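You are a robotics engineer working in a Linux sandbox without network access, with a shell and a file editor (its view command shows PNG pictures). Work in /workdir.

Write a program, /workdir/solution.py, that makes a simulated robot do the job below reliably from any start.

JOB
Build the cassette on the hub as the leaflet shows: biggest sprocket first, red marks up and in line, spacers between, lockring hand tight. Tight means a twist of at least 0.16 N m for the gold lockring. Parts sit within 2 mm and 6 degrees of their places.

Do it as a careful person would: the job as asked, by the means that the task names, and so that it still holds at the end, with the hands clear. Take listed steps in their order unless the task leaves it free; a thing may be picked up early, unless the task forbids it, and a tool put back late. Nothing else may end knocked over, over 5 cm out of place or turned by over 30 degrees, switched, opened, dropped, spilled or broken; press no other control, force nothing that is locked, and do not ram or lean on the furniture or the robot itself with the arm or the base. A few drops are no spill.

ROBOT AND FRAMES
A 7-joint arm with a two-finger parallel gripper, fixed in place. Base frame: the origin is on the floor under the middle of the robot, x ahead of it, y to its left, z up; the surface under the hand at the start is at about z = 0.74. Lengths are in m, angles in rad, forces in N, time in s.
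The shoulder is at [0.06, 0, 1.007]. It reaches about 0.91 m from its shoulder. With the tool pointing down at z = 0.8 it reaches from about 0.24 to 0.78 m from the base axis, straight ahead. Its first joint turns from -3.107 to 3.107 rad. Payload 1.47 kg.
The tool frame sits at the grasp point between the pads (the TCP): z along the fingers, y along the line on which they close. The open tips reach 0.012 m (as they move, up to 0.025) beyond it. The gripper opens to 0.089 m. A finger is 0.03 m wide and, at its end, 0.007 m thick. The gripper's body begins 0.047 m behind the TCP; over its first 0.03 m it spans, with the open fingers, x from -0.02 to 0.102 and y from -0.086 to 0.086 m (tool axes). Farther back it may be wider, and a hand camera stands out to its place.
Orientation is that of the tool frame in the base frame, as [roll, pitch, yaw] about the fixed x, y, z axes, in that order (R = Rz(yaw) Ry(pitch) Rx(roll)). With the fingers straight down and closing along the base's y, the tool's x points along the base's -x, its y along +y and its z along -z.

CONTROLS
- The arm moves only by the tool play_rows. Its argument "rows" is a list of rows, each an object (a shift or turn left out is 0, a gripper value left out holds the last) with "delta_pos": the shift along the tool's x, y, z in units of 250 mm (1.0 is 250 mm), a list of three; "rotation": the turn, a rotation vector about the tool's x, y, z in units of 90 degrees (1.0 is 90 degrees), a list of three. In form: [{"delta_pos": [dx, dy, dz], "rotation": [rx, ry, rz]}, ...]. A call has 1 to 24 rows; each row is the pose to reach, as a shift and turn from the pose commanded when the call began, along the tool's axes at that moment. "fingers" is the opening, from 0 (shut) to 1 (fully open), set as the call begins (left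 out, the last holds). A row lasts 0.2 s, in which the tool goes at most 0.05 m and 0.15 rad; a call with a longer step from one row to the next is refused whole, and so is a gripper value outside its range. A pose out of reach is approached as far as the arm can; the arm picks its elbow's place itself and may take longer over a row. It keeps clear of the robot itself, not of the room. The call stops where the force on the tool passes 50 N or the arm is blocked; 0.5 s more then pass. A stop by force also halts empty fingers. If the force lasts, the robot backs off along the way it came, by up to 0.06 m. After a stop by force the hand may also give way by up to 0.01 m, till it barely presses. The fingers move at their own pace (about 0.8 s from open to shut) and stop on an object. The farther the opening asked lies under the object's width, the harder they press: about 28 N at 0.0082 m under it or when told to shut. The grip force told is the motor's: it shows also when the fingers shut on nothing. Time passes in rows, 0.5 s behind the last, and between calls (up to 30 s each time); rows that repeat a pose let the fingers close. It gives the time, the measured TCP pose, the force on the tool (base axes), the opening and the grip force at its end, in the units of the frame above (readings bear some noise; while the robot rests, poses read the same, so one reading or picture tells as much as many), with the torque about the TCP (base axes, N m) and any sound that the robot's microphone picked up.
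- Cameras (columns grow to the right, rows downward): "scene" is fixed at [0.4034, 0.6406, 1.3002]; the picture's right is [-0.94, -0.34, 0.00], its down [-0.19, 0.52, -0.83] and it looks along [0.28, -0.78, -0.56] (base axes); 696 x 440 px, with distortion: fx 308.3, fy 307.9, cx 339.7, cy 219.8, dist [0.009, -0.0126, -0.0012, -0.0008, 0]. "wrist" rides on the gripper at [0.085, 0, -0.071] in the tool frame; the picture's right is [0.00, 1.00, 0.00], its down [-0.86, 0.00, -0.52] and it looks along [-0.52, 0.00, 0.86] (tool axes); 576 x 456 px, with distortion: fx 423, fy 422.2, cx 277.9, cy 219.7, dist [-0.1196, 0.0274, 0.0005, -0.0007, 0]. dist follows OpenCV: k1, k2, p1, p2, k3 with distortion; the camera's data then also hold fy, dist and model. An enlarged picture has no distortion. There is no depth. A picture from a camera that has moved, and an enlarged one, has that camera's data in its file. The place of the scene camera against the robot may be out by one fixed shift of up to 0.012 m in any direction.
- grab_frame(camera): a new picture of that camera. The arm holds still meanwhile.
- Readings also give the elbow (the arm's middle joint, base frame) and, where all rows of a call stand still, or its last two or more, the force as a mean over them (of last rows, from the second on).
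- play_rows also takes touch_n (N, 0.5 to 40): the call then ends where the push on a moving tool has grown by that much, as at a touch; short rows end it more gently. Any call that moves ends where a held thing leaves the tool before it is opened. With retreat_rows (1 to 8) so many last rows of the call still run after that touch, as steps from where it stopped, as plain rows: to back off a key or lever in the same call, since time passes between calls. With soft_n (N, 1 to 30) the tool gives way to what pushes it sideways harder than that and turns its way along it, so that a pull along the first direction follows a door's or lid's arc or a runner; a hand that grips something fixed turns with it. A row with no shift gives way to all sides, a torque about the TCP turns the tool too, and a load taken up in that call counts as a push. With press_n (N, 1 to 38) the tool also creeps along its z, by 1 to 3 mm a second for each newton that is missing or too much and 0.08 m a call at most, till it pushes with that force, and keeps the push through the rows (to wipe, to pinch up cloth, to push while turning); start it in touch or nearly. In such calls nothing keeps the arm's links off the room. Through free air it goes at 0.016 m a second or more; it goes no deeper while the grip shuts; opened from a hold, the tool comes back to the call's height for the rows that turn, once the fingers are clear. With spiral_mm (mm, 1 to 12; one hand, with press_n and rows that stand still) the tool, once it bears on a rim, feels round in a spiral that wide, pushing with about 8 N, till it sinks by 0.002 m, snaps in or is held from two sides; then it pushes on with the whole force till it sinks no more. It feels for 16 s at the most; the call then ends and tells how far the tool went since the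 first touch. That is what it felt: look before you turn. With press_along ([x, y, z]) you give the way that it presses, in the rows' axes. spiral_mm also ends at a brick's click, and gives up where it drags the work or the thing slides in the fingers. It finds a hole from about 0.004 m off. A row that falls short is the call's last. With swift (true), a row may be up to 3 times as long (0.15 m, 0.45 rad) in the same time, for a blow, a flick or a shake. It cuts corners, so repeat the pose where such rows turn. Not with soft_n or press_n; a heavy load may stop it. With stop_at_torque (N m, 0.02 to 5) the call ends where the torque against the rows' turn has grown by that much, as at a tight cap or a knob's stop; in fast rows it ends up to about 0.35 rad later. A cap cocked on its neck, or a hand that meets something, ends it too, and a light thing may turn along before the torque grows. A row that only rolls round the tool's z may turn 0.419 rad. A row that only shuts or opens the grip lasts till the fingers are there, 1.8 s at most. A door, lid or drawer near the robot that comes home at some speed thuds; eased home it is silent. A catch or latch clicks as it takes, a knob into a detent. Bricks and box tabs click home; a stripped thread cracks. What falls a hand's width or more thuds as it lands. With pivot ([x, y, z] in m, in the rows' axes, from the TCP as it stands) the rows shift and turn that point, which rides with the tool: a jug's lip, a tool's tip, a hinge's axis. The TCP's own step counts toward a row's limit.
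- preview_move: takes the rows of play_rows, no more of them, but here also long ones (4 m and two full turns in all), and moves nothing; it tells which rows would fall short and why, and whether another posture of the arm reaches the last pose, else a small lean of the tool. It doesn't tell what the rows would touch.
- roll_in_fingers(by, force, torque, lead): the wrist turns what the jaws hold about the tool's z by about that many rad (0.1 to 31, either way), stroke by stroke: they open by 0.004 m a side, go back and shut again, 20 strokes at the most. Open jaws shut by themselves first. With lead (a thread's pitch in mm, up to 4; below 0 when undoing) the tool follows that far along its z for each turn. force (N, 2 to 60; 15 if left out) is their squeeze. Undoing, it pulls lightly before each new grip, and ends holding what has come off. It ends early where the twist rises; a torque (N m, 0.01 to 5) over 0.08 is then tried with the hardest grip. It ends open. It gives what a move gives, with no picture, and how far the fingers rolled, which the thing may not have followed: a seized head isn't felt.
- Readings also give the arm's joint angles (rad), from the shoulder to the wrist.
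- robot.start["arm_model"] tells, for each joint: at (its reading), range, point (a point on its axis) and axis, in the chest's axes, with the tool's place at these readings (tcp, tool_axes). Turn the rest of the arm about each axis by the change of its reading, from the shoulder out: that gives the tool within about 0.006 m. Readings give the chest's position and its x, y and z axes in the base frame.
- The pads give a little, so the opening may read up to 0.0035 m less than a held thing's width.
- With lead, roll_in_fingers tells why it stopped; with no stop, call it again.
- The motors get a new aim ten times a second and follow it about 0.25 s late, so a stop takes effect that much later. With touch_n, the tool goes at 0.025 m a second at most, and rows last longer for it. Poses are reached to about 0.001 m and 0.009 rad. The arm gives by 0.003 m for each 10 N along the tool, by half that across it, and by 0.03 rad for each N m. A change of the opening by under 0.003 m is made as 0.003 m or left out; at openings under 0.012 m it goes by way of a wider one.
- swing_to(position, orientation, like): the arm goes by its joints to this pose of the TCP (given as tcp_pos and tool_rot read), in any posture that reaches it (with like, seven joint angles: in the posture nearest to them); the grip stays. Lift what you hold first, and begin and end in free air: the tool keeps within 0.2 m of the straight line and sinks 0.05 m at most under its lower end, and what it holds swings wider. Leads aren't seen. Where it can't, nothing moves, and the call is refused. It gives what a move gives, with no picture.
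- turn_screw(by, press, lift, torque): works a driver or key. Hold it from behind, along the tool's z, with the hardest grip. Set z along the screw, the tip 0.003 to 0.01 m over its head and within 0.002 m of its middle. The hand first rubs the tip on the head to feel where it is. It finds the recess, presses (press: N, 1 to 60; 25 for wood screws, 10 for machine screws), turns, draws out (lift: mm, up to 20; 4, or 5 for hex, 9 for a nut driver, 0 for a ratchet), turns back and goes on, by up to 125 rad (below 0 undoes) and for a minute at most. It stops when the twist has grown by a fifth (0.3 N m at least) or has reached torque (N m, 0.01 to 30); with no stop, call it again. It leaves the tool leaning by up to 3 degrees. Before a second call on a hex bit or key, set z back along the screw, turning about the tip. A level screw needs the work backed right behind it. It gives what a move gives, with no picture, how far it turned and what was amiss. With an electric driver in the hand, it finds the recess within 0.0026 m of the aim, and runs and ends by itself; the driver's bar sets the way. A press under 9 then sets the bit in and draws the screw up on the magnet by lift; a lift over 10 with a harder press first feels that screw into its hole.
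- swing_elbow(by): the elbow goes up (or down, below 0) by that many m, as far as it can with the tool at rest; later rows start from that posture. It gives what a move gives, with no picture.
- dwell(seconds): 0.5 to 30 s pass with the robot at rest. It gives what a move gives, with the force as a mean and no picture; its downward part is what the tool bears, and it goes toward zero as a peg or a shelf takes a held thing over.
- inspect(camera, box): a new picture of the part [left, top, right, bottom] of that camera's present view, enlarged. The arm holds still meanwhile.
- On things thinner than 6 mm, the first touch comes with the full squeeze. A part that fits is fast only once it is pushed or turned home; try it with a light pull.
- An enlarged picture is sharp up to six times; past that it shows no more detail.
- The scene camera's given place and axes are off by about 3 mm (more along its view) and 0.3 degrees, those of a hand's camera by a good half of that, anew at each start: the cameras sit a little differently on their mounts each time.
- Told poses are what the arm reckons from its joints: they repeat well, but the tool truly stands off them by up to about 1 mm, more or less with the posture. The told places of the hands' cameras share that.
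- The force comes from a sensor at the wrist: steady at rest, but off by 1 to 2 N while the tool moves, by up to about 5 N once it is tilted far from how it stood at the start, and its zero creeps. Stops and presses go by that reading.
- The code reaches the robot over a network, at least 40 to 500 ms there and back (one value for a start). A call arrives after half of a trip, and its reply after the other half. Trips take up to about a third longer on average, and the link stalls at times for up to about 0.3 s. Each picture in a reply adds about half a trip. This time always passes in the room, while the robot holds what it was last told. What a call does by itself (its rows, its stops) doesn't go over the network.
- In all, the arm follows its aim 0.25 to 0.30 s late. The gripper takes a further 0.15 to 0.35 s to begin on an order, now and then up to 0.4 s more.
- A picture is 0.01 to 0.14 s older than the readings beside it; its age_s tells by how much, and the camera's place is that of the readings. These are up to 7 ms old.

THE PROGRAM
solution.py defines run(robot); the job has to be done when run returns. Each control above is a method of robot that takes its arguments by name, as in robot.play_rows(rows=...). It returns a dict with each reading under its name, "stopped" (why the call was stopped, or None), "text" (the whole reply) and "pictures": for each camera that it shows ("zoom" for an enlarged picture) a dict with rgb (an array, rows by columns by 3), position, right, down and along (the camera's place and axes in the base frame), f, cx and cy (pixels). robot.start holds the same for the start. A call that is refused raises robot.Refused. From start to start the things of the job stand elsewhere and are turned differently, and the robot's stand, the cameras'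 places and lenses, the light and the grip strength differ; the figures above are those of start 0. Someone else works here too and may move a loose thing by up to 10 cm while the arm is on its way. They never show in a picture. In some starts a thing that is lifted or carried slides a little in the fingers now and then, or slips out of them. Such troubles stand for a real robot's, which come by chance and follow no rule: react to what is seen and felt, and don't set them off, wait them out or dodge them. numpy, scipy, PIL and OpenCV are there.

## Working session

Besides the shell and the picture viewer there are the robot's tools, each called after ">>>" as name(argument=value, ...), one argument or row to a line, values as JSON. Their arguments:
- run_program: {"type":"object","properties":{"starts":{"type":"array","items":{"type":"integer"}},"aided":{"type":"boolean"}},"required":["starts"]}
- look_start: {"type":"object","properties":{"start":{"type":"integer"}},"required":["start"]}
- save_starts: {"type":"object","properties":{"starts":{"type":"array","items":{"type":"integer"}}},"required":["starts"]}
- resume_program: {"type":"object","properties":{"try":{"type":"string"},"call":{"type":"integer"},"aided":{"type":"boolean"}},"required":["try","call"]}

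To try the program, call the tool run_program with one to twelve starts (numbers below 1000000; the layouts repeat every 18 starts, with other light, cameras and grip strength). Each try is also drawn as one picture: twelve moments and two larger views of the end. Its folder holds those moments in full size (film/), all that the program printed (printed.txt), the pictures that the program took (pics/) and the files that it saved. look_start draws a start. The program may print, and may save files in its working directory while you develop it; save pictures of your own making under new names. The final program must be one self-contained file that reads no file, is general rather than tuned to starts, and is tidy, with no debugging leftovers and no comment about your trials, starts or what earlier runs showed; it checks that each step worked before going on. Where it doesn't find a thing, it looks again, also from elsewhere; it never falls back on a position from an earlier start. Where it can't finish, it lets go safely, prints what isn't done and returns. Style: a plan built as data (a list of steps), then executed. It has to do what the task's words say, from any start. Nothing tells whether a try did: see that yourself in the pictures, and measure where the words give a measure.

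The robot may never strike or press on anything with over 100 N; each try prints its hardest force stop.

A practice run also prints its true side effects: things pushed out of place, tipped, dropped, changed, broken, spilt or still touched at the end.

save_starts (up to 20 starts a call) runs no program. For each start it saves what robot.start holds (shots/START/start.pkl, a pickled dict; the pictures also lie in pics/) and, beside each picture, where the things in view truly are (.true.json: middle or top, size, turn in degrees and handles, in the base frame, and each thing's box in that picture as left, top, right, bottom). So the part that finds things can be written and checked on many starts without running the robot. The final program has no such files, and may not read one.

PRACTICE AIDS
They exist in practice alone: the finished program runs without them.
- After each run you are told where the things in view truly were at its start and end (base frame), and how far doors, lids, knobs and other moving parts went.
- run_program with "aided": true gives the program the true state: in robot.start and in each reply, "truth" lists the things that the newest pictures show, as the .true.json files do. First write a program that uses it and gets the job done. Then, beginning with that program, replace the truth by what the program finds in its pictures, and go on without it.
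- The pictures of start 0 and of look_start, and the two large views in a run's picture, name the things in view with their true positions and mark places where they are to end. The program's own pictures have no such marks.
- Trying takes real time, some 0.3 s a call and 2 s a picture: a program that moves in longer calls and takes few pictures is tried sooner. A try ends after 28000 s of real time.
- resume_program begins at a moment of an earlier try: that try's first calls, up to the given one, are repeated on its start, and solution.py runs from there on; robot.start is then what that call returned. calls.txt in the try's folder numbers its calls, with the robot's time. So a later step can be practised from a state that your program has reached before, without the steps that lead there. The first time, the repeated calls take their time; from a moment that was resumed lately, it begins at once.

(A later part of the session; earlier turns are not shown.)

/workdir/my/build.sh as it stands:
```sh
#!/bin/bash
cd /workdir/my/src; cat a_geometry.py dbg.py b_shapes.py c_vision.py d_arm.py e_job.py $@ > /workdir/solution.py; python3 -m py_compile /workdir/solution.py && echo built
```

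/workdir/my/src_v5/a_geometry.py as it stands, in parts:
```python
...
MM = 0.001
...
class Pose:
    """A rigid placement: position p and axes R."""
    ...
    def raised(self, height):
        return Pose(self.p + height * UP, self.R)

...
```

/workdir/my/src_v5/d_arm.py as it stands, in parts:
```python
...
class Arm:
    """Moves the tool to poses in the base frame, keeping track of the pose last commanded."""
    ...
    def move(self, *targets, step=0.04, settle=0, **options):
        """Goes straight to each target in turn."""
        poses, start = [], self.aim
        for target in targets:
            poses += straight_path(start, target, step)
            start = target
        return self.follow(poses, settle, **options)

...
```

>>> resume_program(
  try="052_start2030",
  call=316,
)

```text
start 2030: the program ran to its end; ended at 529 s after 2 calls; force stops 1, the hardest at 50 N; side effects: none; picture: runs/054_start2030/film.png
truly, at the start (base frame, m): twenty-one tooth sprocket middle [0.366, 0.376, 0.777], turned -66.0 degrees; blue spacer middle [0.578, 0.138, 0.771], turned -43.0 degrees; nineteen tooth sprocket middle [0.437, 0.287, 0.777], turned -64.0 degrees; blue spacer middle [0.625, 0.094, 0.771], turned -43.0 degrees; seventeen tooth sprocket middle [0.502, 0.209, 0.777], turned -27.0 degrees; blue spacer middle [0.672, 0.05, 0.771], turned -43.0 degrees; sixteen tooth sprocket middle [0.45, 0.451, 0.777], turned -78.0 degrees; blue spacer middle [0.621, 0.184, 0.771], turned -43.0 degrees; fifteen tooth sprocket middle [0.507, 0.368, 0.777], turned -42.0 degrees; blue spacer middle [0.668, 0.141, 0.771], turned -43.0 degrees; fourteen tooth sprocket middle [0.569, 0.287, 0.777], turned -33.0 degrees; blue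 spacer middle [0.715, 0.097, 0.771], turned -43.0 degrees; thirteen tooth sprocket middle [0.526, 0.506, 0.777], turned -71.0 degrees; blue spacer middle [0.665, 0.231, 0.771], turned -43.0 degrees; twelve tooth sprocket middle [0.583, 0.428, 0.777], turned -81.0 degrees; blue spacer middle [0.712, 0.188, 0.771], turned -43.0 degrees
truly, at the end (base frame, m): twenty-one tooth sprocket middle [0.772, 0.292, 0.825], turned -44.0 degrees; blue spacer middle [0.773, 0.291, 0.852], turned -70.0 degrees; nineteen tooth sprocket middle [0.772, 0.292, 0.829], turned -45.0 degrees; seventeen tooth sprocket middle [0.772, 0.291, 0.833], turned -45.0 degrees; blue spacer middle [0.773, 0.292, 0.856], turned 18.0 degrees; sixteen tooth sprocket middle [0.772, 0.292, 0.837], turned -44.0 degrees; fifteen tooth sprocket middle [0.772, 0.292, 0.842], turned -45.0 degrees; fourteen tooth sprocket middle [0.772, 0.291, 0.846], turned -44.0 degrees; thirteen tooth sprocket middle [0.772, 0.292, 0.85], turned -45.0 degrees; twelve tooth sprocket middle [0.772, 0.291, 0.854], turned -44.0 degrees; eleven tooth sprocket middle [0.638, 0.351, 0.777], turned -65.0 degrees; gold lockring middle [0.759, 0.144, 0.756], turned -43.0 degrees; spacer board middle [0.668, 0.141, 0.757], turned -43.0 degrees; white parts box lid flap middle [0.805, 0.089, 0.741], turned to 0.0 degrees (shut 90.0, open 0.0); leaflet middle [0.821, 0.555, 0.873], turned -49.0 degrees; white parts box right lid wing middle [0.937, 0.104, 0.741], turned to 0.0 degrees (shut 90.0, open 0.0)
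truly, parts that move: white parts box lid flap turns from 90 (shut) to 0 (open) degrees: 0 at the start, 0 to 0 on the way, 0 at the end; white parts box right lid wing turns from 90 (shut) to 0 (open) degrees: 0 at the start, 0 to 0 on the way, 0 at the end
0 [773.8 292.7 887.6] [-2.6  0.8  4.7] [ 0.01  0.05 -0.03] 0.03 0.9 stopped in row 4: the force on the tool passed its limit at 50 N (the readings are from after the stop); the commanded pose is now the measured one
```

View /tmp/m1.png

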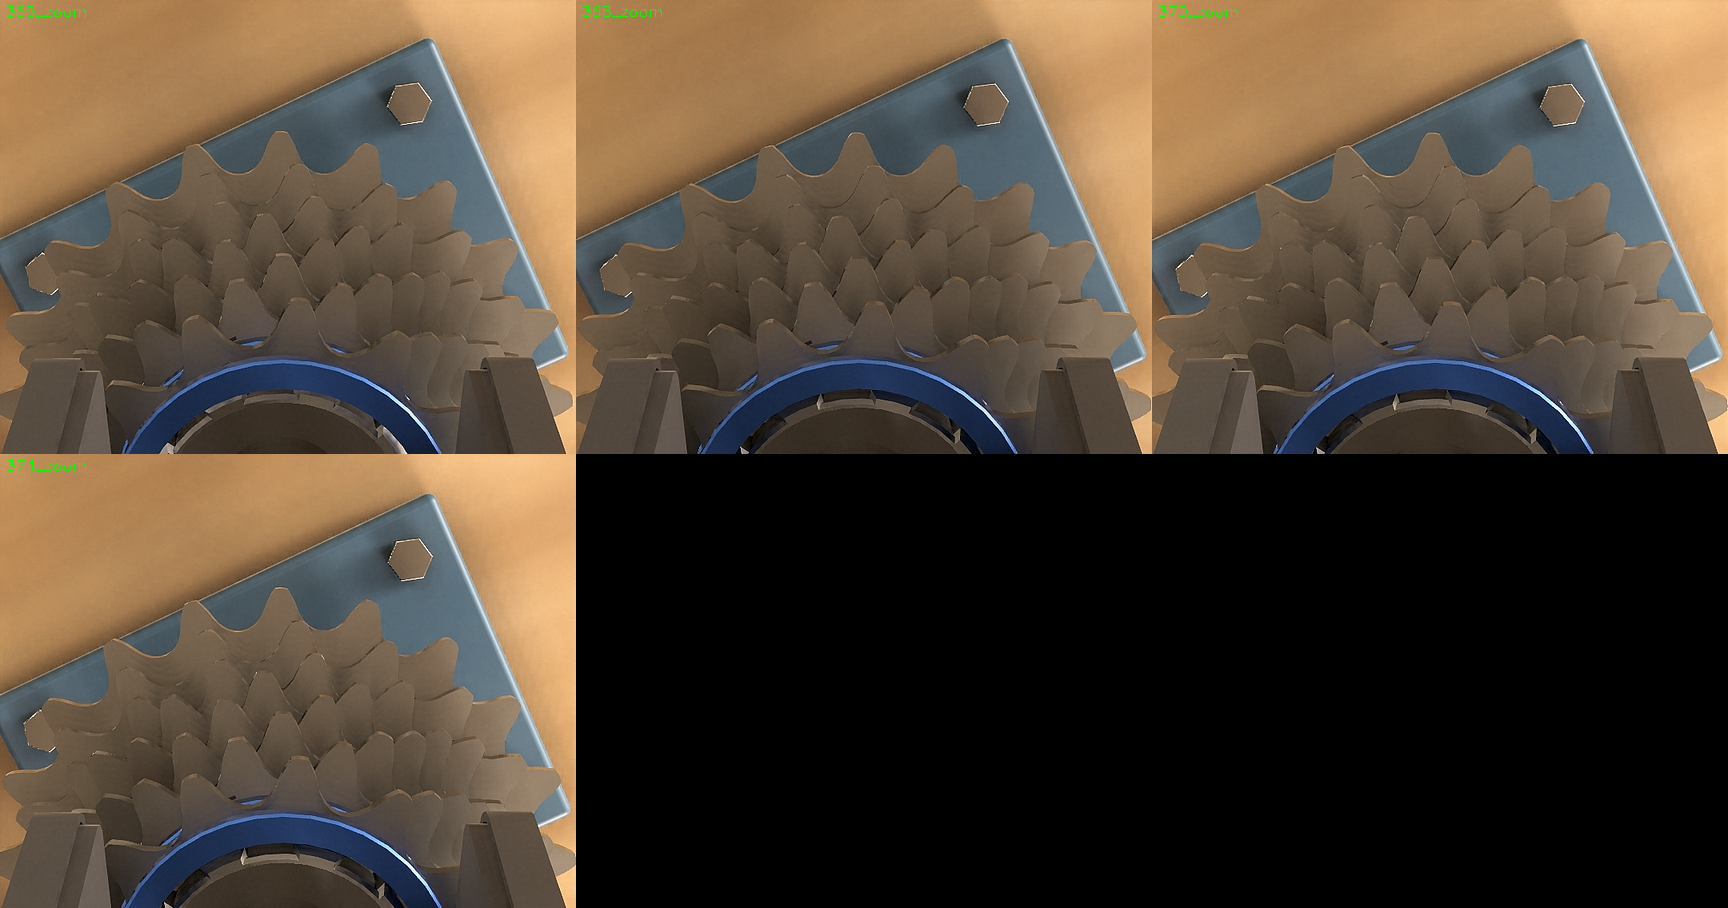

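```bash
cd /workdir/my; cat > src/x10.py <<'E'


def run(robot):
    arm = Arm(robot)
    arm.aim = Pose(arm.tool.p - np.array([0.36, -0.16, 0.15]) * MM, arm.tool.R)
    start = arm.aim
    for i, step in enumerate([0.001] * 10 + [0.0015] * 6 + [0.002] * 10 + [0.003] * 6):
        arm.move(start.raised(-7.55 * MM), step=step, touch_n=5)
        print(i, step, arm.tool.p * 1000, arm.force, arm.opening, arm.squeeze, (arm.reply['stopped'] or '')[:60])
        if arm.squeeze < 4:
            robot.inspect(camera="wrist", box=[150, 200, 410, 420]); break
        arm.move(start, step=0.002, settle=2)
E
./build.sh x10.py
```

```text
built
```

>>> resume_program(
  try="052_start2030",
  call=316,
)

```text
start 2030: the program crashed; ended at 530 s after 1 calls; force stops 0; side effects: none; picture: runs/055_start2030/film.png
truly, at the start (base frame, m): twenty-one tooth sprocket middle [0.366, 0.376, 0.777], turned -66.0 degrees; blue spacer middle [0.578, 0.138, 0.771], turned -43.0 degrees; nineteen tooth sprocket middle [0.437, 0.287, 0.777], turned -64.0 degrees; blue spacer middle [0.625, 0.094, 0.771], turned -43.0 degrees; seventeen tooth sprocket middle [0.502, 0.209, 0.777], turned -27.0 degrees; blue spacer middle [0.672, 0.05, 0.771], turned -43.0 degrees; sixteen tooth sprocket middle [0.45, 0.451, 0.777], turned -78.0 degrees; blue spacer middle [0.621, 0.184, 0.771], turned -43.0 degrees; fifteen tooth sprocket middle [0.507, 0.368, 0.777], turned -42.0 degrees; blue spacer middle [0.668, 0.141, 0.771], turned -43.0 degrees; fourteen tooth sprocket middle [0.569, 0.287, 0.777], turned -33.0 degrees; blue spacer middle [0.715, 0.097, 0.771], turned -43.0 degrees; thirteen tooth sprocket middle [0.526, 0.506, 0.777], turned -71.0 degrees; blue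 spacer middle [0.665, 0.231, 0.771], turned -43.0 degrees; twelve tooth sprocket middle [0.583, 0.428, 0.777], turned -81.0 degrees; blue spacer middle [0.712, 0.188, 0.771], turned -43.0 degrees
truly, at the end (base frame, m): twenty-one tooth sprocket middle [0.772, 0.292, 0.825], turned -44.0 degrees; blue spacer middle [0.773, 0.291, 0.852], turned -75.0 degrees; nineteen tooth sprocket middle [0.772, 0.292, 0.829], turned -45.0 degrees; seventeen tooth sprocket middle [0.772, 0.291, 0.833], turned -45.0 degrees; blue spacer middle [0.773, 0.292, 0.856], turned 21.0 degrees; sixteen tooth sprocket middle [0.772, 0.292, 0.837], turned -44.0 degrees; fifteen tooth sprocket middle [0.772, 0.292, 0.842], turned -45.0 degrees; fourteen tooth sprocket middle [0.772, 0.291, 0.846], turned -44.0 degrees; thirteen tooth sprocket middle [0.772, 0.292, 0.85], turned -45.0 degrees; twelve tooth sprocket middle [0.772, 0.291, 0.854], turned -44.0 degrees; eleven tooth sprocket middle [0.638, 0.351, 0.777], turned -65.0 degrees; gold lockring middle [0.759, 0.144, 0.756], turned -43.0 degrees; spacer board middle [0.668, 0.141, 0.757], turned -43.0 degrees; white parts box lid flap middle [0.805, 0.089, 0.741], turned to 0.0 degrees (shut 90.0, open 0.0); leaflet middle [0.821, 0.555, 0.873], turned -49.0 degrees; white parts box right lid wing middle [0.937, 0.104, 0.741], turned to 0.0 degrees (shut 90.0, open 0.0)
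truly, parts that move: white parts box lid flap turns from 90 (shut) to 0 (open) degrees: 0 at the start, 0 to 0 on the way, 0 at the end; white parts box right lid wing turns from 90 (shut) to 0 (open) degrees: 0 at the start, 0 to 0 on the way, 0 at the end
Traceback (most recent call last):
  File "solution.py", line 1569, in run
    arm.move(start.raised(-7.55 * MM), step=step, touch_n=5)
    ~~~~~~~~^^^^^^^^^^^^^^^^^^^^^^^^^^^^^^^^^^^^^^^^^^^^^^^^
  File "solution.py", line 765, in move
    return self.follow(poses, settle, **options)
           ~~~~~~~~~~~^^^^^^^^^^^^^^^^^^^^^^^^^^
  File "solution.py", line 757, in follow
    return all(self.play(poses[i:i + 24], **options) for i in range(0, len(poses), 24))
  File "solution.py", line 757, in <genexpr>
    return all(self.play(poses[i:i + 24], **options) for i in range(0, len(poses), 24))
               ~~~~~~~~~^^^^^^^^^^^^^^^^^^^^^^^^^^^^
  File "solution.py", line 750, in play
    raise Setback("it slipped out of the fingers")
<run_path>.Setback: it slipped out of the fingers
```

```bash
cd /workdir/my; cat /workdir/runs/055_start2030/log.txt | cut -c1-220; grep -h "^  grip t" /workdir/runs/0[3-5]*/log.txt | sed 's/.* w \([0-9.]*\) g \([0-9.]*\).*/\1 \2/' | awk '$2<20 && $2>2' | sort | uniq | head -30 | tr '\n' ';'; echo; for r in /workdir/runs/0[3-5]*_start*; do [ -f $r/log.txt ] && grep -H -B4 "SLIPPED\|LOST" $r/log.txt | grep -A4 "off axis\|insert\|wiggle" | grep "SLIPPED\|LOST" | sed 's/.*runs.//; s/err.*F/F/; s/T \[.*\] w/w/' | cut -c1-150; done | head -40
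cat > src/x10.py <<'E'


def run(robot):
    arm = Arm(robot)
    arm.aim = Pose(arm.tool.p - np.array([0.36, -0.16, 0.15]) * MM, arm.tool.R)
    start = arm.aim
    for i, depth in enumerate([3, 3, 4, 5, 6, 6.5, 7, 7.55, 7.55, 7.55]):
        try:
            arm.move(start.raised(-depth * MM), step=0.002, touch_n=5)
            print(i, depth, arm.tool.p * 1000, arm.force, arm.opening, arm.squeeze, (arm.reply['stopped'] or '')[:60])
            if arm.squeeze < 4: break
            arm.move(start, step=0.002, settle=2)
        except Setback as e:
            print(i, depth, e, arm.tool.p * 1000, arm.force, arm.opening); break
E
./build.sh x10.py
```

```text
   note: ['stopped in row 8: the held thing left the tool; the commanded pose is now the measured one']
  SLIPPED t 529.6 p [775.5 291.2 888.2] err [0. 0. 0. 0. 0. 0.] F [-0.2, -1.5, 1.2] T [0.06, -0.02, 0.03] w 0.0296 g 0.1 q [0.42 0.23]
0.0404 18.0;0.0408 18.3;0.0861 17.6;0.0867 18.5;
052_start2030/log.txt:  LOST t 528.9 p [773.9 292.6 887.7] F [-2.6, 0.8, 4.7] w 0.03 g 0.5 q [0.42 0.24]
built
```

>>> resume_program(
  try="052_start2030",
  call=316,
)

```text
start 2030: the program ran to its end; ended at 542 s after 11 calls; force stops 0; side effects: none; picture: runs/056_start2030/film.png
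truly, at the start (base frame, m): twenty-one tooth sprocket middle [0.366, 0.376, 0.777], turned -66.0 degrees; blue spacer middle [0.578, 0.138, 0.771], turned -43.0 degrees; nineteen tooth sprocket middle [0.437, 0.287, 0.777], turned -64.0 degrees; blue spacer middle [0.625, 0.094, 0.771], turned -43.0 degrees; seventeen tooth sprocket middle [0.502, 0.209, 0.777], turned -27.0 degrees; blue spacer middle [0.672, 0.05, 0.771], turned -43.0 degrees; sixteen tooth sprocket middle [0.45, 0.451, 0.777], turned -78.0 degrees; blue spacer middle [0.621, 0.184, 0.771], turned -43.0 degrees; fifteen tooth sprocket middle [0.507, 0.368, 0.777], turned -42.0 degrees; blue spacer middle [0.668, 0.141, 0.771], turned -43.0 degrees; fourteen tooth sprocket middle [0.569, 0.287, 0.777], turned -33.0 degrees; blue spacer middle [0.715, 0.097, 0.771], turned -43.0 degrees; thirteen tooth sprocket middle [0.526, 0.506, 0.777], turned -71.0 degrees; blue spacer middle [0.665, 0.231, 0.771], turned -43.0 degrees; twelve tooth sprocket middle [0.583, 0.428, 0.777], turned -81.0 degrees; blue spacer middle [0.712, 0.188, 0.771], turned -43.0 degrees
truly, at the end (base frame, m): twenty-one tooth sprocket middle [0.772, 0.292, 0.825], turned -44.0 degrees; blue spacer middle [0.772, 0.291, 0.852], turned -71.0 degrees; nineteen tooth sprocket middle [0.772, 0.292, 0.829], turned -45.0 degrees; seventeen tooth sprocket middle [0.772, 0.291, 0.833], turned -45.0 degrees; blue spacer middle [0.773, 0.297, 0.859], turned 15.0 degrees; sixteen tooth sprocket middle [0.772, 0.292, 0.837], turned -44.0 degrees; fifteen tooth sprocket middle [0.772, 0.292, 0.842], turned -45.0 degrees; fourteen tooth sprocket middle [0.772, 0.291, 0.846], turned -44.0 degrees; thirteen tooth sprocket middle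 [0.772, 0.292, 0.85], turned -45.0 degrees; twelve tooth sprocket middle [0.772, 0.292, 0.854], turned -45.0 degrees; eleven tooth sprocket middle [0.638, 0.351, 0.777], turned -65.0 degrees; gold lockring middle [0.759, 0.144, 0.756], turned -43.0 degrees; spacer board middle [0.668, 0.141, 0.757], turned -43.0 degrees; white parts box lid flap middle [0.805, 0.089, 0.741], turned to 0.0 degrees (shut 90.0, open 0.0); leaflet middle [0.821, 0.555, 0.873], turned -49.0 degrees; white parts box right lid wing middle [0.937, 0.104, 0.741], turned to 0.0 degrees (shut 90.0, open 0.0)
truly, parts that move: white parts box lid flap turns from 90 (shut) to 0 (open) degrees: 0 at the start, 0 to 0 on the way, 0 at the end; white parts box right lid wing turns from 90 (shut) to 0 (open) degrees: 0 at the start, 0 to 0 on the way, 0 at the end
0 3 [774.1 291.8 885.5] [ 0.1 -0.2  0.2] 0.0412 24.4 
1 3 [774.2 291.9 885.2] [ 0.1 -0.3 -0.2] 0.0412 23.6 
2 4 [774.1 291.8 884. ] [ 0.3 -0.3  0. ] 0.0412 23.7 
3 5 [774.1 291.9 883.5] [ 0.1 -0.4  0.1] 0.0412 23.8 
4 6 [773.9 292.1 883.5] [ 0.7 -0.2  1.2] 0.0412 23.4 
5 6.5 it slipped out of the fingers [773.7 291.8 887.8] [-0.1 -0.1 -0.1] 0.0296
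```

```bash
cd /workdir/runs; cat 048_start2026/pics/$(ls 048_start2026/pics | grep json | tail -1); ls 048_start2026/film; for s in 2026 2019; do echo "## $s"; awk '{d=$2-p; p=$2; if($4=="grab_frame") printf "\n[%s] ", $1; else printf "%s%.1f ", ($4=="swing_to"?"S":""), d}' 048_start$s/calls.txt | awk 'NR>6' | paste -sd' ' | sed 's/  / /g' | fold -w 3000; done; grep -o '"text.*' 048_start2026/calls.txt | head -2
```

```text
{"position": [0.5893, 0.2921, 0.9567], "right": [0.4301, 0.9027, 0.0055], "down": [0.7722, -0.3711, 0.5156], "along": [0.4675, -0.2175, -0.8568], "f": 423.0, "cx": 277.9, "cy": 219.7, "fy": 422.2, "dist": [-0.1196, 0.0274, 0.0005, -0.0007, 0], "model": "radial", "age_s": 0.016}00_0s.png
01_40s.png
02_66s.png
03_104s.png
04_151s.png
05_190s.png
06_261s.png
07_323s.png
08_446s.png
09_612s.png
10_680s.png
11_777s.png
## 2026
[12] 2.7 5.0 [15] 2.4 1.7 1.2 2.0 4.6 [21] 2.4 [23] 2.3 2.3 3.4 3.5 0.8 1.7 2.9 [31] 1.7 2.6 [34] 2.2 1.8 1.4 2.1 2.8 [40] 2.6 [42] 2.1 1.9 3.4 3.4 0.8 1.7 2.6 [50] 1.7 3.8 [53] 2.5 1.6 1.5 2.0 3.6 [59] 2.7 [61] 2.1 2.3 3.5 0.8 1.8 2.9 [68] 1.7 2.5 [71] 2.4 1.8 1.2 2.0 2.7 [77] 2.7 [79] 1.9 1.9 3.3 0.9 1.2 2.6 [86] 1.8 3.3 [89] 2.5 1.6 1.2 2.1 3.2 [95] 2.6 [97] 2.0 1.0 1.1 2.2 3.4 0.9 1.2 2.8 [106] 1.6 2.9 [109] 2.2 1.8 1.3 2.0 3.0 [115] 2.5 [117] 1.8 3.7 0.8 1.5 2.7 [123] 1.6 4.7 [126] 2.2 1.6 1.2 2.1 4.8 [132] 2.5 [134] 2.5 2.3 3.5 0.8 1.0 2.6 [141] 1.5 3.5 [144] 2.3 1.8 1.4 2.0 3.7 [150] 2.4 [152] 2.0 3.2 0.8 1.2 2.6 [158] 2.2 3.6 [161] 2.2 1.6 1.4 2.1 3.4 [167] 2.4 [169] 1.9 2.4 3.4 0.9 1.2 2.6 [176] 1.6 3.0 [179] 2.2 1.8 1.4 2.1 3.4 [185] 2.4 [187] 2.1 1.8 3.4 0.8 1.2 2.4 [194] 2.1 3.2 [197] 2.3 1.6 1.4 2.1 3.0 [203] 2.3 [205] 1.9 2.3 3.5 0.8 1.2 2.6 [212] 1.6 3.2 [215] 2.1 1.9 1.4 2.0 3.2 [221] 2.5 [223] 2.1 1.8 3.4 0.8 1.3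 2.4 [230] 2.4 4.2 [233] 2.1 1.6 1.4 2.1 4.4 [239] 2.8 [241] 2.1 1.0 1.0 2.2 3.4 0.8 2.2 2.4 [250] 1.5 3.4 [253] 2.1 1.9 1.2 2.0 3.6 [259] 2.5 [261] 2.0 1.0 1.0 1.8 3.4 0.8 1.7 2.4 [270] 1.5 3.7 [273] 1.9 1.6 1.4 2.1 4.2 [279] 2.5 [281] 2.2 1.0 1.0 1.8 0.9 1.2 2.4 [289] 1.3 3.6 [292] 2.1 2.0 1.4 2.1 3.6 [298] 2.4 [300] 1.9 1.0 1.4 0.8 1.3 2.4 [307] 1.7 3.2 [310] 2.2 1.6 1.2 2.0 3.3 [316] 2.4 [318] 2.2 1.7 0.8 1.3 2.4 [324] 1.6 3.5 [327] 2.3 2.5 1.2 2.0 3.4 [333] 2.4 [335] 1.8 1.7 0.8 1.2 2.2 [341] 2.4 2.8 [344] 2.1 1.6 5.4 3.4 1.3 5.4 2.8 [352] 1.8 1.0 1.0 1.4 5.5 3.4 1.2 5.5 2.8 [362] 1.8 1.3 5.4 3.4 1.2 5.4 2.9 [370] 1.6 1.4 5.4 3.5 1.2 5.4 2.8 [378] 1.8 1.0 1.3 5.4 3.4 1.0 5.5 2.8 [387] 1.5 1.0 1.4 5.4 3.5 1.2 5.5 2.8 [396] 1.6 1.2 5.4 3.5 1.2 5.4 2.8 [404] 1.5 1.4 5.8 3.5 1.2 5.4 2.8 [412] 1.6 1.0 1.4 2.7 1.3 1.6 1.2 2.0 
## 2019
[12] S6.0 [14] 1.4 4.5 [17] 2.6 1.8 1.3 2.1 3.9 2.3 2.7 [25] 3.0 [27] 2.2 4.9 0.9 1.4 2.6 [33] 2.2 3.1 2.6 S3.3 2.7 [39] 2.5 1.9 1.7 2.1 3.1 [45] 3.0 [47] 2.1 1.2 4.3 0.9 1.3 2.1 [54] 1.9 3.8 [57] 2.3 1.7 1.4 2.1 3.3 [63] 2.8 [65] 2.3 4.3 0.9 1.3 2.5 [71] 2.0 3.0 [74] 2.4 1.7 1.3 2.1 2.7 [80] 3.3 [82] 2.3 1.1 1.1 4.1 0.9 1.3 2.1 [90] 1.8 3.5 [93] 2.3 1.7 1.5 2.1 2.9 [99] 3.0 [101] 2.6 2.5 3.5 0.9 1.7 2.3 [108] 1.9 2.9 [111] 2.4 1.9 1.5 2.1 3.0 [117] 2.9 [119] 2.2 1.2 3.5 0.9 1.6 2.3 [126] 2.3 4.2 [129] 2.4 1.7 1.5 2.1 4.3 [135] 3.1 [137] 2.4 1.1 1.1 3.5 0.9 1.3 2.3 [145] 1.6 3.6 [148] 2.2 1.9 1.5 2.2 3.7 [154] 2.9 [156] 2.2 3.2 0.9 1.4 2.1 [162] 2.3 3.3 [165] 2.4 1.7 1.5 2.1 3.2 [171] 2.8 [173] 2.0 1.9 3.6 0.9 1.7 2.5 [180] 1.9 3.5 [183] 2.4 1.9 1.3 2.1 3.7 [189] 2.7 [191] 2.3 1.1 2.7 0.9 1.4 2.1 [198] 2.8 2.9 [201] 2.3 1.7 1.3 2.1 2.7 [207] 2.8 [209] 2.1 1.1 2.7 0.9 1.4 2.1 [216] 1.5 3.4 [219] 2.3 1.9 1.3 2.1 3.1 [225] 2.7 [227] 2.2 2.1 0.9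 1.5 2.1 [233] 3.2 4.0 [236] 2.2 1.7 1.5 2.2 4.1 [242] 3.0 [244] 2.1 1.1 1.1 2.5 0.9 1.3 2.1 [252] 1.7 3.3 [255] 2.4 1.9 1.4 2.1 3.5 [261] 2.8 [263] 2.2 1.1 1.7 0.9 1.3 2.1 [270] 1.9 3.9 [273] 2.0 1.7 1.6 2.1 3.7 [279] 2.7 [281] 2.1 1.7 0.9 1.9 2.1 [287] 1.4 3.4 [290] 2.2 1.9 1.5 2.1 3.7 [296] 2.8 [298] 2.2 1.3 0.9 1.3 1.9 [304] 1.9 3.1 [307] 2.2 1.9 1.5 2.1 3.0 [313] 2.8 [315] 2.3 1.5 0.9 1.3 2.0 [321] 1.7 2.7 [324] 2.4 2.5 1.6 2.1 2.9 [330] 3.0 [332] 2.2 1.5 1.0 1.3 2.1 [338] 2.5 3.5 [341] 2.1 1.3 4.9 1.3 4.3 [347] 1.9 1.3 4.2 1.3 4.1 [353] 1.7 1.6 4.1 1.3 4.1 [359] 1.6 1.3 4.3 1.3 4.1 [365] 1.9 1.2 1.3 4.1 1.3 4.1 [372] 1.9 1.5 4.1 1.4 4.1 [378] 1.7 1.3 4.1 1.3 4.1 [384] 1.6 1.1 1.5 4.2 1.3 4.1 [391] 1.7 1.3 4.1 1.3 4.2 [397] 2.0 1.6 4.1 1.3 4.1 [403] 1.7 1.1 1.2 1.5 4.1 1.1 4.1 [411] 2.0 1.1 1.3 4.1 1.3 4.2 [418] 1.8 1.1 1.1 1.3 4.1 1.3 4.2 [426] 2.0 1.1 1.2 1.3 4.1 1.3 4.1 [434] 1.9 1.6 4.1 1.1 4.1 [440] 1.7 1.1 1.5 4.2 1.3 4.1 [447] 1.6 1.6 4.1 1.3 4.3 [453] 1.6 1.1 1.5 4.1 1.3 4.1 [460] 1.8 1.3 1.7 1.8 2.5 
```

```bash
cd /workdir/my; cat > src/x11.py <<'E'


def run(robot):
    print([l for l in robot.start["text"].split("\n") if "stop" in l or "tcp_pos" in l or "width" in l])
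E
./build.sh x11.py
```

```text
built
```

>>> resume_program(
  try="048_start2019",
  call=300,
)

```text
start 2019: the program ran to its end; ended at 534 s after 0 calls; force stops 0; side effects: none; picture: runs/057_start2019/film.png
truly, at the start (base frame, m): twenty-one tooth sprocket middle [0.366, 0.298, 0.777], turned -61.0 degrees; blue spacer middle [0.595, 0.083, 0.771], turned -44.0 degrees; nineteen tooth sprocket middle [0.444, 0.215, 0.777], turned -59.0 degrees; blue spacer middle [0.642, 0.039, 0.771], turned -44.0 degrees; seventeen tooth sprocket middle [0.515, 0.142, 0.777], turned -23.0 degrees; blue spacer middle [0.688, -0.006, 0.771], turned -44.0 degrees; sixteen tooth sprocket middle [0.444, 0.379, 0.777], turned -73.0 degrees; blue spacer middle [0.64, 0.129, 0.771], turned -44.0 degrees; fifteen tooth sprocket middle [0.508, 0.302, 0.777], turned -38.0 degrees; blue spacer middle [0.686, 0.085, 0.771], turned -44.0 degrees; fourteen tooth sprocket middle [0.576, 0.226, 0.777], turned -29.0 degrees; blue spacer middle [0.732, 0.041, 0.771], turned -44.0 degrees; thirteen tooth sprocket middle [0.515, 0.44, 0.777], turned -66.0 degrees; blue spacer middle [0.684, 0.175, 0.771], turned -44.0 degrees; twelve tooth sprocket middle [0.578, 0.367, 0.777], turned -76.0 degrees; blue spacer middle [0.73, 0.131, 0.771], turned -44.0 degrees
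truly, at the end (base frame, m): twenty-one tooth sprocket middle [0.772, 0.221, 0.825], turned -44.0 degrees; blue spacer middle [0.595, 0.083, 0.771], turned -44.0 degrees; nineteen tooth sprocket middle [0.772, 0.221, 0.829], turned -46.0 degrees; blue spacer middle [0.642, 0.039, 0.771], turned -44.0 degrees; seventeen tooth sprocket middle [0.515, 0.142, 0.777], turned -23.0 degrees; blue spacer middle [0.688, -0.006, 0.771], turned -44.0 degrees; sixteen tooth sprocket middle [0.772, 0.221, 0.833], turned -46.0 degrees; fifteen tooth sprocket middle [0.772, 0.221, 0.837], turned -45.0 degrees; fourteen tooth sprocket middle [0.765, 0.22, 0.857], turned -44.0 degrees; blue spacer middle [0.773, 0.221, 0.84], turned 20.0 degrees; thirteen tooth sprocket middle [0.515, 0.44, 0.777], turned -66.0 degrees; blue spacer middle [0.684, 0.175, 0.771], turned -44.0 degrees; twelve tooth sprocket middle [0.578, 0.367, 0.777], turned -76.0 degrees; eleven tooth sprocket middle [0.639, 0.295, 0.777], turned -60.0 degrees; gold lockring middle [0.77, 0.101, 0.756], turned -126.0 degrees; spacer board middle [0.685, 0.085, 0.757], turned -44.0 degrees
['tcp_pos: [0.7732, 0.2209, 0.895]', 'gripper_width: 0.0295']
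```

>>> resume_program(
  try="048_start2026",
  call=303,
)

```text
start 2026: the program ran to its end; ended at 524 s after 0 calls; force stops 1, the hardest at 64 N; side effects: cs spacer is still touched; cs cog is still touched; picture: runs/058_start2026/film.png
truly, at the start (base frame, m): twenty-one tooth sprocket middle [0.272, 0.349, 0.777], turned -62.0 degrees; blue spacer middle [0.468, 0.096, 0.771], turned -42.0 degrees; nineteen tooth sprocket middle [0.35, 0.265, 0.777], turned -59.0 degrees; blue spacer middle [0.516, 0.053, 0.771], turned -42.0 degrees; seventeen tooth sprocket middle [0.421, 0.192, 0.777], turned -23.0 degrees; blue spacer middle [0.563, 0.011, 0.771], turned -42.0 degrees; sixteen tooth sprocket middle [0.35, 0.429, 0.777], turned -74.0 degrees; blue spacer middle [0.511, 0.144, 0.771], turned -42.0 degrees; fifteen tooth sprocket middle [0.414, 0.352, 0.777], turned -38.0 degrees; blue spacer middle [0.559, 0.101, 0.771], turned -42.0 degrees; fourteen tooth sprocket middle [0.481, 0.275, 0.777], turned -29.0 degrees; blue spacer middle [0.606, 0.058, 0.771], turned -42.0 degrees; thirteen tooth sprocket middle [0.422, 0.49, 0.777], turned -67.0 degrees; blue spacer middle [0.554, 0.191, 0.771], turned -42.0 degrees; twelve tooth sprocket middle [0.484, 0.417, 0.777], turned -76.0 degrees; blue spacer middle [0.602, 0.148, 0.771], turned -42.0 degrees
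truly, at the end (base frame, m): twenty-one tooth sprocket middle [0.666, 0.256, 0.825], turned -44.0 degrees; blue spacer middle [0.667, 0.257, 0.852], turned 20.0 degrees; nineteen tooth sprocket middle [0.666, 0.256, 0.829], turned -43.0 degrees; seventeen tooth sprocket middle [0.666, 0.256, 0.833], turned -46.0 degrees; blue spacer middle [0.667, 0.257, 0.861], turned 20.0 degrees; sixteen tooth sprocket middle [0.666, 0.256, 0.837], turned -44.0 degrees; fifteen tooth sprocket middle [0.666, 0.256, 0.842], turned -45.0 degrees; fourteen tooth sprocket middle [0.666, 0.256, 0.846], turned -45.0 degrees; thirteen tooth sprocket middle [0.666, 0.256, 0.85], turned -45.0 degrees; twelve tooth sprocket middle [0.666, 0.256, 0.854], turned -45.0 degrees; eleven tooth sprocket middle [0.545, 0.345, 0.777], turned -61.0 degrees; gold lockring middle [0.642, 0.117, 0.756], turned 93.0 degrees; leaflet middle [0.706, 0.435, 0.873], turned -42.0 degrees; spacer board middle [0.558, 0.101, 0.757], turned -42.0 degrees; white parts box lid flap middle [0.699, 0.053, 0.741], turned to 0.0 degrees (shut 90.0, open 0.0); white parts box right lid wing middle [0.831, 0.069, 0.741], turned to 0.0 degrees (shut 90.0, open 0.0)
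truly, parts that move: white parts box lid flap turns from 90 (shut) to 0 (open) degrees: 0 at the start, 0 to 0 on the way, 0 at the end; white parts box right lid wing turns from 90 (shut) to 0 (open) degrees: 0 at the start, 0 to 0 on the way, 0 at the end
['tcp_pos: [0.6675, 0.2566, 0.8788]', 'gripper_width: 0.0404', 'stops so far: 1, the hardest at 64 N']
```

>>> resume_program(
  try="048_start2026",
  call=156,
)

```text
start 2026: the program ran to its end; ended at 277 s after 0 calls; force stops 1, the hardest at 64 N; side effects: none; picture: runs/059_start2026/film.png
truly, at the start (base frame, m): twenty-one tooth sprocket middle [0.272, 0.349, 0.777], turned -62.0 degrees; blue spacer middle [0.468, 0.096, 0.771], turned -42.0 degrees; nineteen tooth sprocket middle [0.35, 0.265, 0.777], turned -59.0 degrees; blue spacer middle [0.516, 0.053, 0.771], turned -42.0 degrees; seventeen tooth sprocket middle [0.421, 0.192, 0.777], turned -23.0 degrees; blue spacer middle [0.563, 0.011, 0.771], turned -42.0 degrees; sixteen tooth sprocket middle [0.35, 0.429, 0.777], turned -74.0 degrees; blue spacer middle [0.511, 0.144, 0.771], turned -42.0 degrees; fifteen tooth sprocket middle [0.414, 0.352, 0.777], turned -38.0 degrees; blue spacer middle [0.559, 0.101, 0.771], turned -42.0 degrees; fourteen tooth sprocket middle [0.481, 0.275, 0.777], turned -29.0 degrees; blue spacer middle [0.606, 0.058, 0.771], turned -42.0 degrees; thirteen tooth sprocket middle [0.422, 0.49, 0.777], turned -67.0 degrees; blue spacer middle [0.554, 0.191, 0.771], turned -42.0 degrees; twelve tooth sprocket middle [0.484, 0.417, 0.777], turned -76.0 degrees; blue spacer middle [0.602, 0.148, 0.771], turned -42.0 degrees
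truly, at the end (base frame, m): twenty-one tooth sprocket middle [0.666, 0.256, 0.825], turned -44.0 degrees; blue spacer middle [0.468, 0.096, 0.771], turned -42.0 degrees; nineteen tooth sprocket middle [0.666, 0.256, 0.829], turned -43.0 degrees; blue spacer middle [0.516, 0.053, 0.771], turned -42.0 degrees; seventeen tooth sprocket middle [0.666, 0.256, 0.833], turned -46.0 degrees; blue spacer middle [0.563, 0.011, 0.771], turned -42.0 degrees; sixteen tooth sprocket middle [0.666, 0.256, 0.837], turned -45.0 degrees; blue spacer middle [0.667, 0.257, 0.84], turned 20.0 degrees; fifteen tooth sprocket middle [0.414, 0.352, 0.777], turned -38.0 degrees; fourteen tooth sprocket middle [0.481, 0.275, 0.777], turned -29.0 degrees; blue spacer middle [0.606, 0.058, 0.771], turned -42.0 degrees; thirteen tooth sprocket middle [0.422, 0.49, 0.777], turned -67.0 degrees; twelve tooth sprocket middle [0.484, 0.417, 0.777], turned -76.0 degrees; eleven tooth sprocket middle [0.545, 0.345, 0.777], turned -61.0 degrees; gold lockring middle [0.642, 0.117, 0.756], turned 93.0 degrees; leaflet middle [0.706, 0.435, 0.873], turned -42.0 degrees
['tcp_pos: [0.666, 0.2581, 0.8622]', 'gripper_width: 0.0488', 'stops so far: 1, the hardest at 64 N']
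```

>>> resume_program(
  try="048_start2026",
  call=46,
)

```text
start 2026: the program ran to its end; ended at 88 s after 0 calls; force stops 0; side effects: cs cog is still touched; cs spacer is still touched; picture: runs/060_start2026/film.png
truly, at the start (base frame, m): twenty-one tooth sprocket middle [0.272, 0.349, 0.777], turned -62.0 degrees; blue spacer middle [0.468, 0.096, 0.771], turned -42.0 degrees; nineteen tooth sprocket middle [0.35, 0.265, 0.777], turned -59.0 degrees; blue spacer middle [0.516, 0.053, 0.771], turned -42.0 degrees; seventeen tooth sprocket middle [0.421, 0.192, 0.777], turned -23.0 degrees; blue spacer middle [0.563, 0.011, 0.771], turned -42.0 degrees; sixteen tooth sprocket middle [0.35, 0.429, 0.777], turned -74.0 degrees; blue spacer middle [0.511, 0.144, 0.771], turned -42.0 degrees; fifteen tooth sprocket middle [0.414, 0.352, 0.777], turned -38.0 degrees; blue spacer middle [0.559, 0.101, 0.771], turned -42.0 degrees; fourteen tooth sprocket middle [0.481, 0.275, 0.777], turned -29.0 degrees; blue spacer middle [0.606, 0.058, 0.771], turned -42.0 degrees; thirteen tooth sprocket middle [0.422, 0.49, 0.777], turned -67.0 degrees; blue spacer middle [0.554, 0.191, 0.771], turned -42.0 degrees; twelve tooth sprocket middle [0.484, 0.417, 0.777], turned -76.0 degrees; blue spacer middle [0.602, 0.148, 0.771], turned -42.0 degrees
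truly, at the end (base frame, m): twenty-one tooth sprocket middle [0.666, 0.256, 0.825], turned -45.0 degrees; blue spacer middle [0.468, 0.096, 0.771], turned -42.0 degrees; nineteen tooth sprocket middle [0.35, 0.265, 0.777], turned -59.0 degrees; blue spacer middle [0.516, 0.053, 0.771], turned -42.0 degrees; seventeen tooth sprocket middle [0.421, 0.192, 0.777], turned -23.0 degrees; blue spacer middle [0.563, 0.011, 0.771], turned -42.0 degrees; sixteen tooth sprocket middle [0.35, 0.429, 0.777], turned -74.0 degrees; blue spacer middle [0.511, 0.144, 0.771], turned -42.0 degrees; fifteen tooth sprocket middle [0.414, 0.352, 0.777], turned -38.0 degrees; blue spacer middle [0.559, 0.101, 0.771], turned -42.0 degrees; fourteen tooth sprocket middle [0.481, 0.275, 0.777], turned -29.0 degrees; blue spacer middle [0.606, 0.058, 0.771], turned -42.0 degrees; thirteen tooth sprocket middle [0.422, 0.49, 0.777], turned -67.0 degrees; blue spacer middle [0.554, 0.191, 0.771], turned -42.0 degrees; twelve tooth sprocket middle [0.484, 0.417, 0.777], turned -76.0 degrees; blue spacer middle [0.667, 0.256, 0.83], turned -70.0 degrees
['tcp_pos: [0.6669, 0.2564, 0.8497]', 'gripper_width: 0.0412']
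```

>>> resume_program(
  try="048_start2026",
  call=119,
)

```text
start 2026: the program ran to its end; ended at 212 s after 0 calls; force stops 1, the hardest at 64 N; side effects: cs cog is still touched; cs spacer is still touched; picture: runs/061_start2026/film.png
truly, at the start (base frame, m): twenty-one tooth sprocket middle [0.272, 0.349, 0.777], turned -62.0 degrees; blue spacer middle [0.468, 0.096, 0.771], turned -42.0 degrees; nineteen tooth sprocket middle [0.35, 0.265, 0.777], turned -59.0 degrees; blue spacer middle [0.516, 0.053, 0.771], turned -42.0 degrees; seventeen tooth sprocket middle [0.421, 0.192, 0.777], turned -23.0 degrees; blue spacer middle [0.563, 0.011, 0.771], turned -42.0 degrees; sixteen tooth sprocket middle [0.35, 0.429, 0.777], turned -74.0 degrees; blue spacer middle [0.511, 0.144, 0.771], turned -42.0 degrees; fifteen tooth sprocket middle [0.414, 0.352, 0.777], turned -38.0 degrees; blue spacer middle [0.559, 0.101, 0.771], turned -42.0 degrees; fourteen tooth sprocket middle [0.481, 0.275, 0.777], turned -29.0 degrees; blue spacer middle [0.606, 0.058, 0.771], turned -42.0 degrees; thirteen tooth sprocket middle [0.422, 0.49, 0.777], turned -67.0 degrees; blue spacer middle [0.554, 0.191, 0.771], turned -42.0 degrees; twelve tooth sprocket middle [0.484, 0.417, 0.777], turned -76.0 degrees; blue spacer middle [0.602, 0.148, 0.771], turned -42.0 degrees
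truly, at the end (base frame, m): twenty-one tooth sprocket middle [0.666, 0.256, 0.825], turned -44.0 degrees; blue spacer middle [0.468, 0.096, 0.771], turned -42.0 degrees; nineteen tooth sprocket middle [0.666, 0.256, 0.829], turned -43.0 degrees; blue spacer middle [0.516, 0.053, 0.771], turned -42.0 degrees; seventeen tooth sprocket middle [0.666, 0.256, 0.833], turned -45.0 degrees; blue spacer middle [0.563, 0.011, 0.771], turned -42.0 degrees; sixteen tooth sprocket middle [0.35, 0.429, 0.777], turned -74.0 degrees; blue spacer middle [0.511, 0.144, 0.771], turned -42.0 degrees; fifteen tooth sprocket middle [0.414, 0.352, 0.777], turned -38.0 degrees; blue spacer middle [0.667, 0.256, 0.839], turned -70.0 degrees; fourteen tooth sprocket middle [0.481, 0.275, 0.777], turned -29.0 degrees; blue spacer middle [0.606, 0.058, 0.771], turned -42.0 degrees; thirteen tooth sprocket middle [0.422, 0.49, 0.777], turned -67.0 degrees; blue spacer middle [0.667, 0.256, 0.831], turned -75.0 degrees; twelve tooth sprocket middle [0.484, 0.417, 0.777], turned -76.0 degrees; eleven tooth sprocket middle [0.545, 0.345, 0.777], turned -61.0 degrees
['tcp_pos: [0.6669, 0.2554, 0.858]', 'gripper_width: 0.0412', 'stops so far: 1, the hardest at 64 N']
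```

>>> resume_program(
  try="048_start2026",
  call=82,
)

```text
start 2026: the program ran to its end; ended at 151 s after 0 calls; force stops 1, the hardest at 64 N; side effects: cs cog is still touched; cs spacer is still touched; picture: runs/062_start2026/film.png
truly, at the start (base frame, m): twenty-one tooth sprocket middle [0.272, 0.349, 0.777], turned -62.0 degrees; blue spacer middle [0.468, 0.096, 0.771], turned -42.0 degrees; nineteen tooth sprocket middle [0.35, 0.265, 0.777], turned -59.0 degrees; blue spacer middle [0.516, 0.053, 0.771], turned -42.0 degrees; seventeen tooth sprocket middle [0.421, 0.192, 0.777], turned -23.0 degrees; blue spacer middle [0.563, 0.011, 0.771], turned -42.0 degrees; sixteen tooth sprocket middle [0.35, 0.429, 0.777], turned -74.0 degrees; blue spacer middle [0.511, 0.144, 0.771], turned -42.0 degrees; fifteen tooth sprocket middle [0.414, 0.352, 0.777], turned -38.0 degrees; blue spacer middle [0.559, 0.101, 0.771], turned -42.0 degrees; fourteen tooth sprocket middle [0.481, 0.275, 0.777], turned -29.0 degrees; blue spacer middle [0.606, 0.058, 0.771], turned -42.0 degrees; thirteen tooth sprocket middle [0.422, 0.49, 0.777], turned -67.0 degrees; blue spacer middle [0.554, 0.191, 0.771], turned -42.0 degrees; twelve tooth sprocket middle [0.484, 0.417, 0.777], turned -76.0 degrees; blue spacer middle [0.602, 0.148, 0.771], turned -42.0 degrees
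truly, at the end (base frame, m): twenty-one tooth sprocket middle [0.666, 0.256, 0.825], turned -44.0 degrees; blue spacer middle [0.468, 0.096, 0.771], turned -42.0 degrees; nineteen tooth sprocket middle [0.666, 0.256, 0.829], turned -43.0 degrees; blue spacer middle [0.516, 0.053, 0.771], turned -42.0 degrees; seventeen tooth sprocket middle [0.421, 0.192, 0.777], turned -23.0 degrees; blue spacer middle [0.563, 0.011, 0.771], turned -42.0 degrees; sixteen tooth sprocket middle [0.35, 0.429, 0.777], turned -74.0 degrees; blue spacer middle [0.511, 0.144, 0.771], turned -42.0 degrees; fifteen tooth sprocket middle [0.414, 0.352, 0.777], turned -38.0 degrees; blue spacer middle [0.559, 0.101, 0.771], turned -42.0 degrees; fourteen tooth sprocket middle [0.481, 0.275, 0.777], turned -29.0 degrees; blue spacer middle [0.606, 0.058, 0.771], turned -42.0 degrees; thirteen tooth sprocket middle [0.422, 0.49, 0.777], turned -67.0 degrees; blue spacer middle [0.666, 0.256, 0.834], turned -75.0 degrees; twelve tooth sprocket middle [0.484, 0.417, 0.777], turned -76.0 degrees; eleven tooth sprocket middle [0.545, 0.345, 0.777], turned -61.0 degrees
['tcp_pos: [0.6667, 0.2552, 0.8538]', 'gripper_width: 0.0412', 'stops so far: 1, the hardest at 64 N', 'stopped in row 14: the force on the tool passed its limit at 64 N (the readings are from after the stop); the commanded pose is now the measured one']
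```

```bash
cd /workdir/my; cat > src/x10.py <<'E'


def run(robot):
    arm = Arm(robot)
    arm.aim = Pose(arm.tool.p - np.array([0.36, -0.16, 0.15]) * MM, arm.tool.R)
    start = arm.aim
    for i, (depth, step) in enumerate([(6.3, 0.0004)] * 5 + [(7.55, 0.0004)] * 5 + [(7.55, 0.0006)] * 5):
        try:
            arm.move(start.raised(-depth * MM), step=step, touch_n=5)
            print(i, depth, step, arm.tool.p * 1000, arm.force, arm.opening, (arm.reply['stopped'] or '')[:60])
            if arm.squeeze < 4: break
            arm.move(start, step=0.002, settle=2)
        except Setback as e:
            print(i, depth, e, arm.tool.p * 1000, arm.force, arm.opening); break
E
./build.sh x10.py
```

```text
built
```

>>> resume_program(
  try="052_start2030",
  call=316,
)

```text
start 2030: the program ran to its end; ended at 541 s after 5 calls; force stops 0; side effects: cs spacer is still touched; picture: runs/063_start2030/film.png
truly, at the start (base frame, m): twenty-one tooth sprocket middle [0.366, 0.376, 0.777], turned -66.0 degrees; blue spacer middle [0.578, 0.138, 0.771], turned -43.0 degrees; nineteen tooth sprocket middle [0.437, 0.287, 0.777], turned -64.0 degrees; blue spacer middle [0.625, 0.094, 0.771], turned -43.0 degrees; seventeen tooth sprocket middle [0.502, 0.209, 0.777], turned -27.0 degrees; blue spacer middle [0.672, 0.05, 0.771], turned -43.0 degrees; sixteen tooth sprocket middle [0.45, 0.451, 0.777], turned -78.0 degrees; blue spacer middle [0.621, 0.184, 0.771], turned -43.0 degrees; fifteen tooth sprocket middle [0.507, 0.368, 0.777], turned -42.0 degrees; blue spacer middle [0.668, 0.141, 0.771], turned -43.0 degrees; fourteen tooth sprocket middle [0.569, 0.287, 0.777], turned -33.0 degrees; blue spacer middle [0.715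, 0.097, 0.771], turned -43.0 degrees; thirteen tooth sprocket middle [0.526, 0.506, 0.777], turned -71.0 degrees; blue spacer middle [0.665, 0.231, 0.771], turned -43.0 degrees; twelve tooth sprocket middle [0.583, 0.428, 0.777], turned -81.0 degrees; blue spacer middle [0.712, 0.188, 0.771], turned -43.0 degrees
truly, at the end (base frame, m): twenty-one tooth sprocket middle [0.772, 0.292, 0.825], turned -44.0 degrees; blue spacer middle [0.772, 0.291, 0.852], turned -71.0 degrees; nineteen tooth sprocket middle [0.772, 0.292, 0.829], turned -45.0 degrees; seventeen tooth sprocket middle [0.772, 0.291, 0.833], turned -45.0 degrees; blue spacer middle [0.772, 0.292, 0.858], turned 26.0 degrees; sixteen tooth sprocket middle [0.772, 0.292, 0.837], turned -44.0 degrees; fifteen tooth sprocket middle [0.772, 0.292, 0.842], turned -45.0 degrees; fourteen tooth sprocket middle [0.772, 0.291, 0.846], turned -44.0 degrees; thirteen tooth sprocket middle [0.772, 0.292, 0.85], turned -45.0 degrees; twelve tooth sprocket middle [0.772, 0.291, 0.854], turned -45.0 degrees; eleven tooth sprocket middle [0.638, 0.351, 0.777], turned -65.0 degrees; gold lockring middle [0.759, 0.144, 0.756], turned -43.0 degrees; spacer board middle [0.668, 0.141, 0.757], turned -43.0 degrees; white parts box lid flap middle [0.805, 0.089, 0.741], turned to 0.0 degrees (shut 90.0, open 0.0); leaflet middle [0.821, 0.555, 0.873], turned -49.0 degrees; white parts box right lid wing middle [0.937, 0.104, 0.741], turned to 0.0 degrees (shut 90.0, open 0.0)
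truly, parts that move: white parts box lid flap turns from 90 (shut) to 0 (open) degrees: 0 at the start, 0 to 0 on the way, 0 at the end; white parts box right lid wing turns from 90 (shut) to 0 (open) degrees: 0 at the start, 0 to 0 on the way, 0 at the end
0 6.3 0.0004 [774.  291.7 883.4] [-0.6 -0.3  2.2] 0.0412 
1 6.3 0.0004 [775.1 289.4 888.1] [-2.3 -3.9  4.7] 0.0316 stopped in row 16: the force on the tool changed by as much 
2 6.3 0.0004 [775.1 288.4 888.4] [-1.  -1.9  1.1] 0.03 stopped in row 11: the force on the tool changed by as much
```

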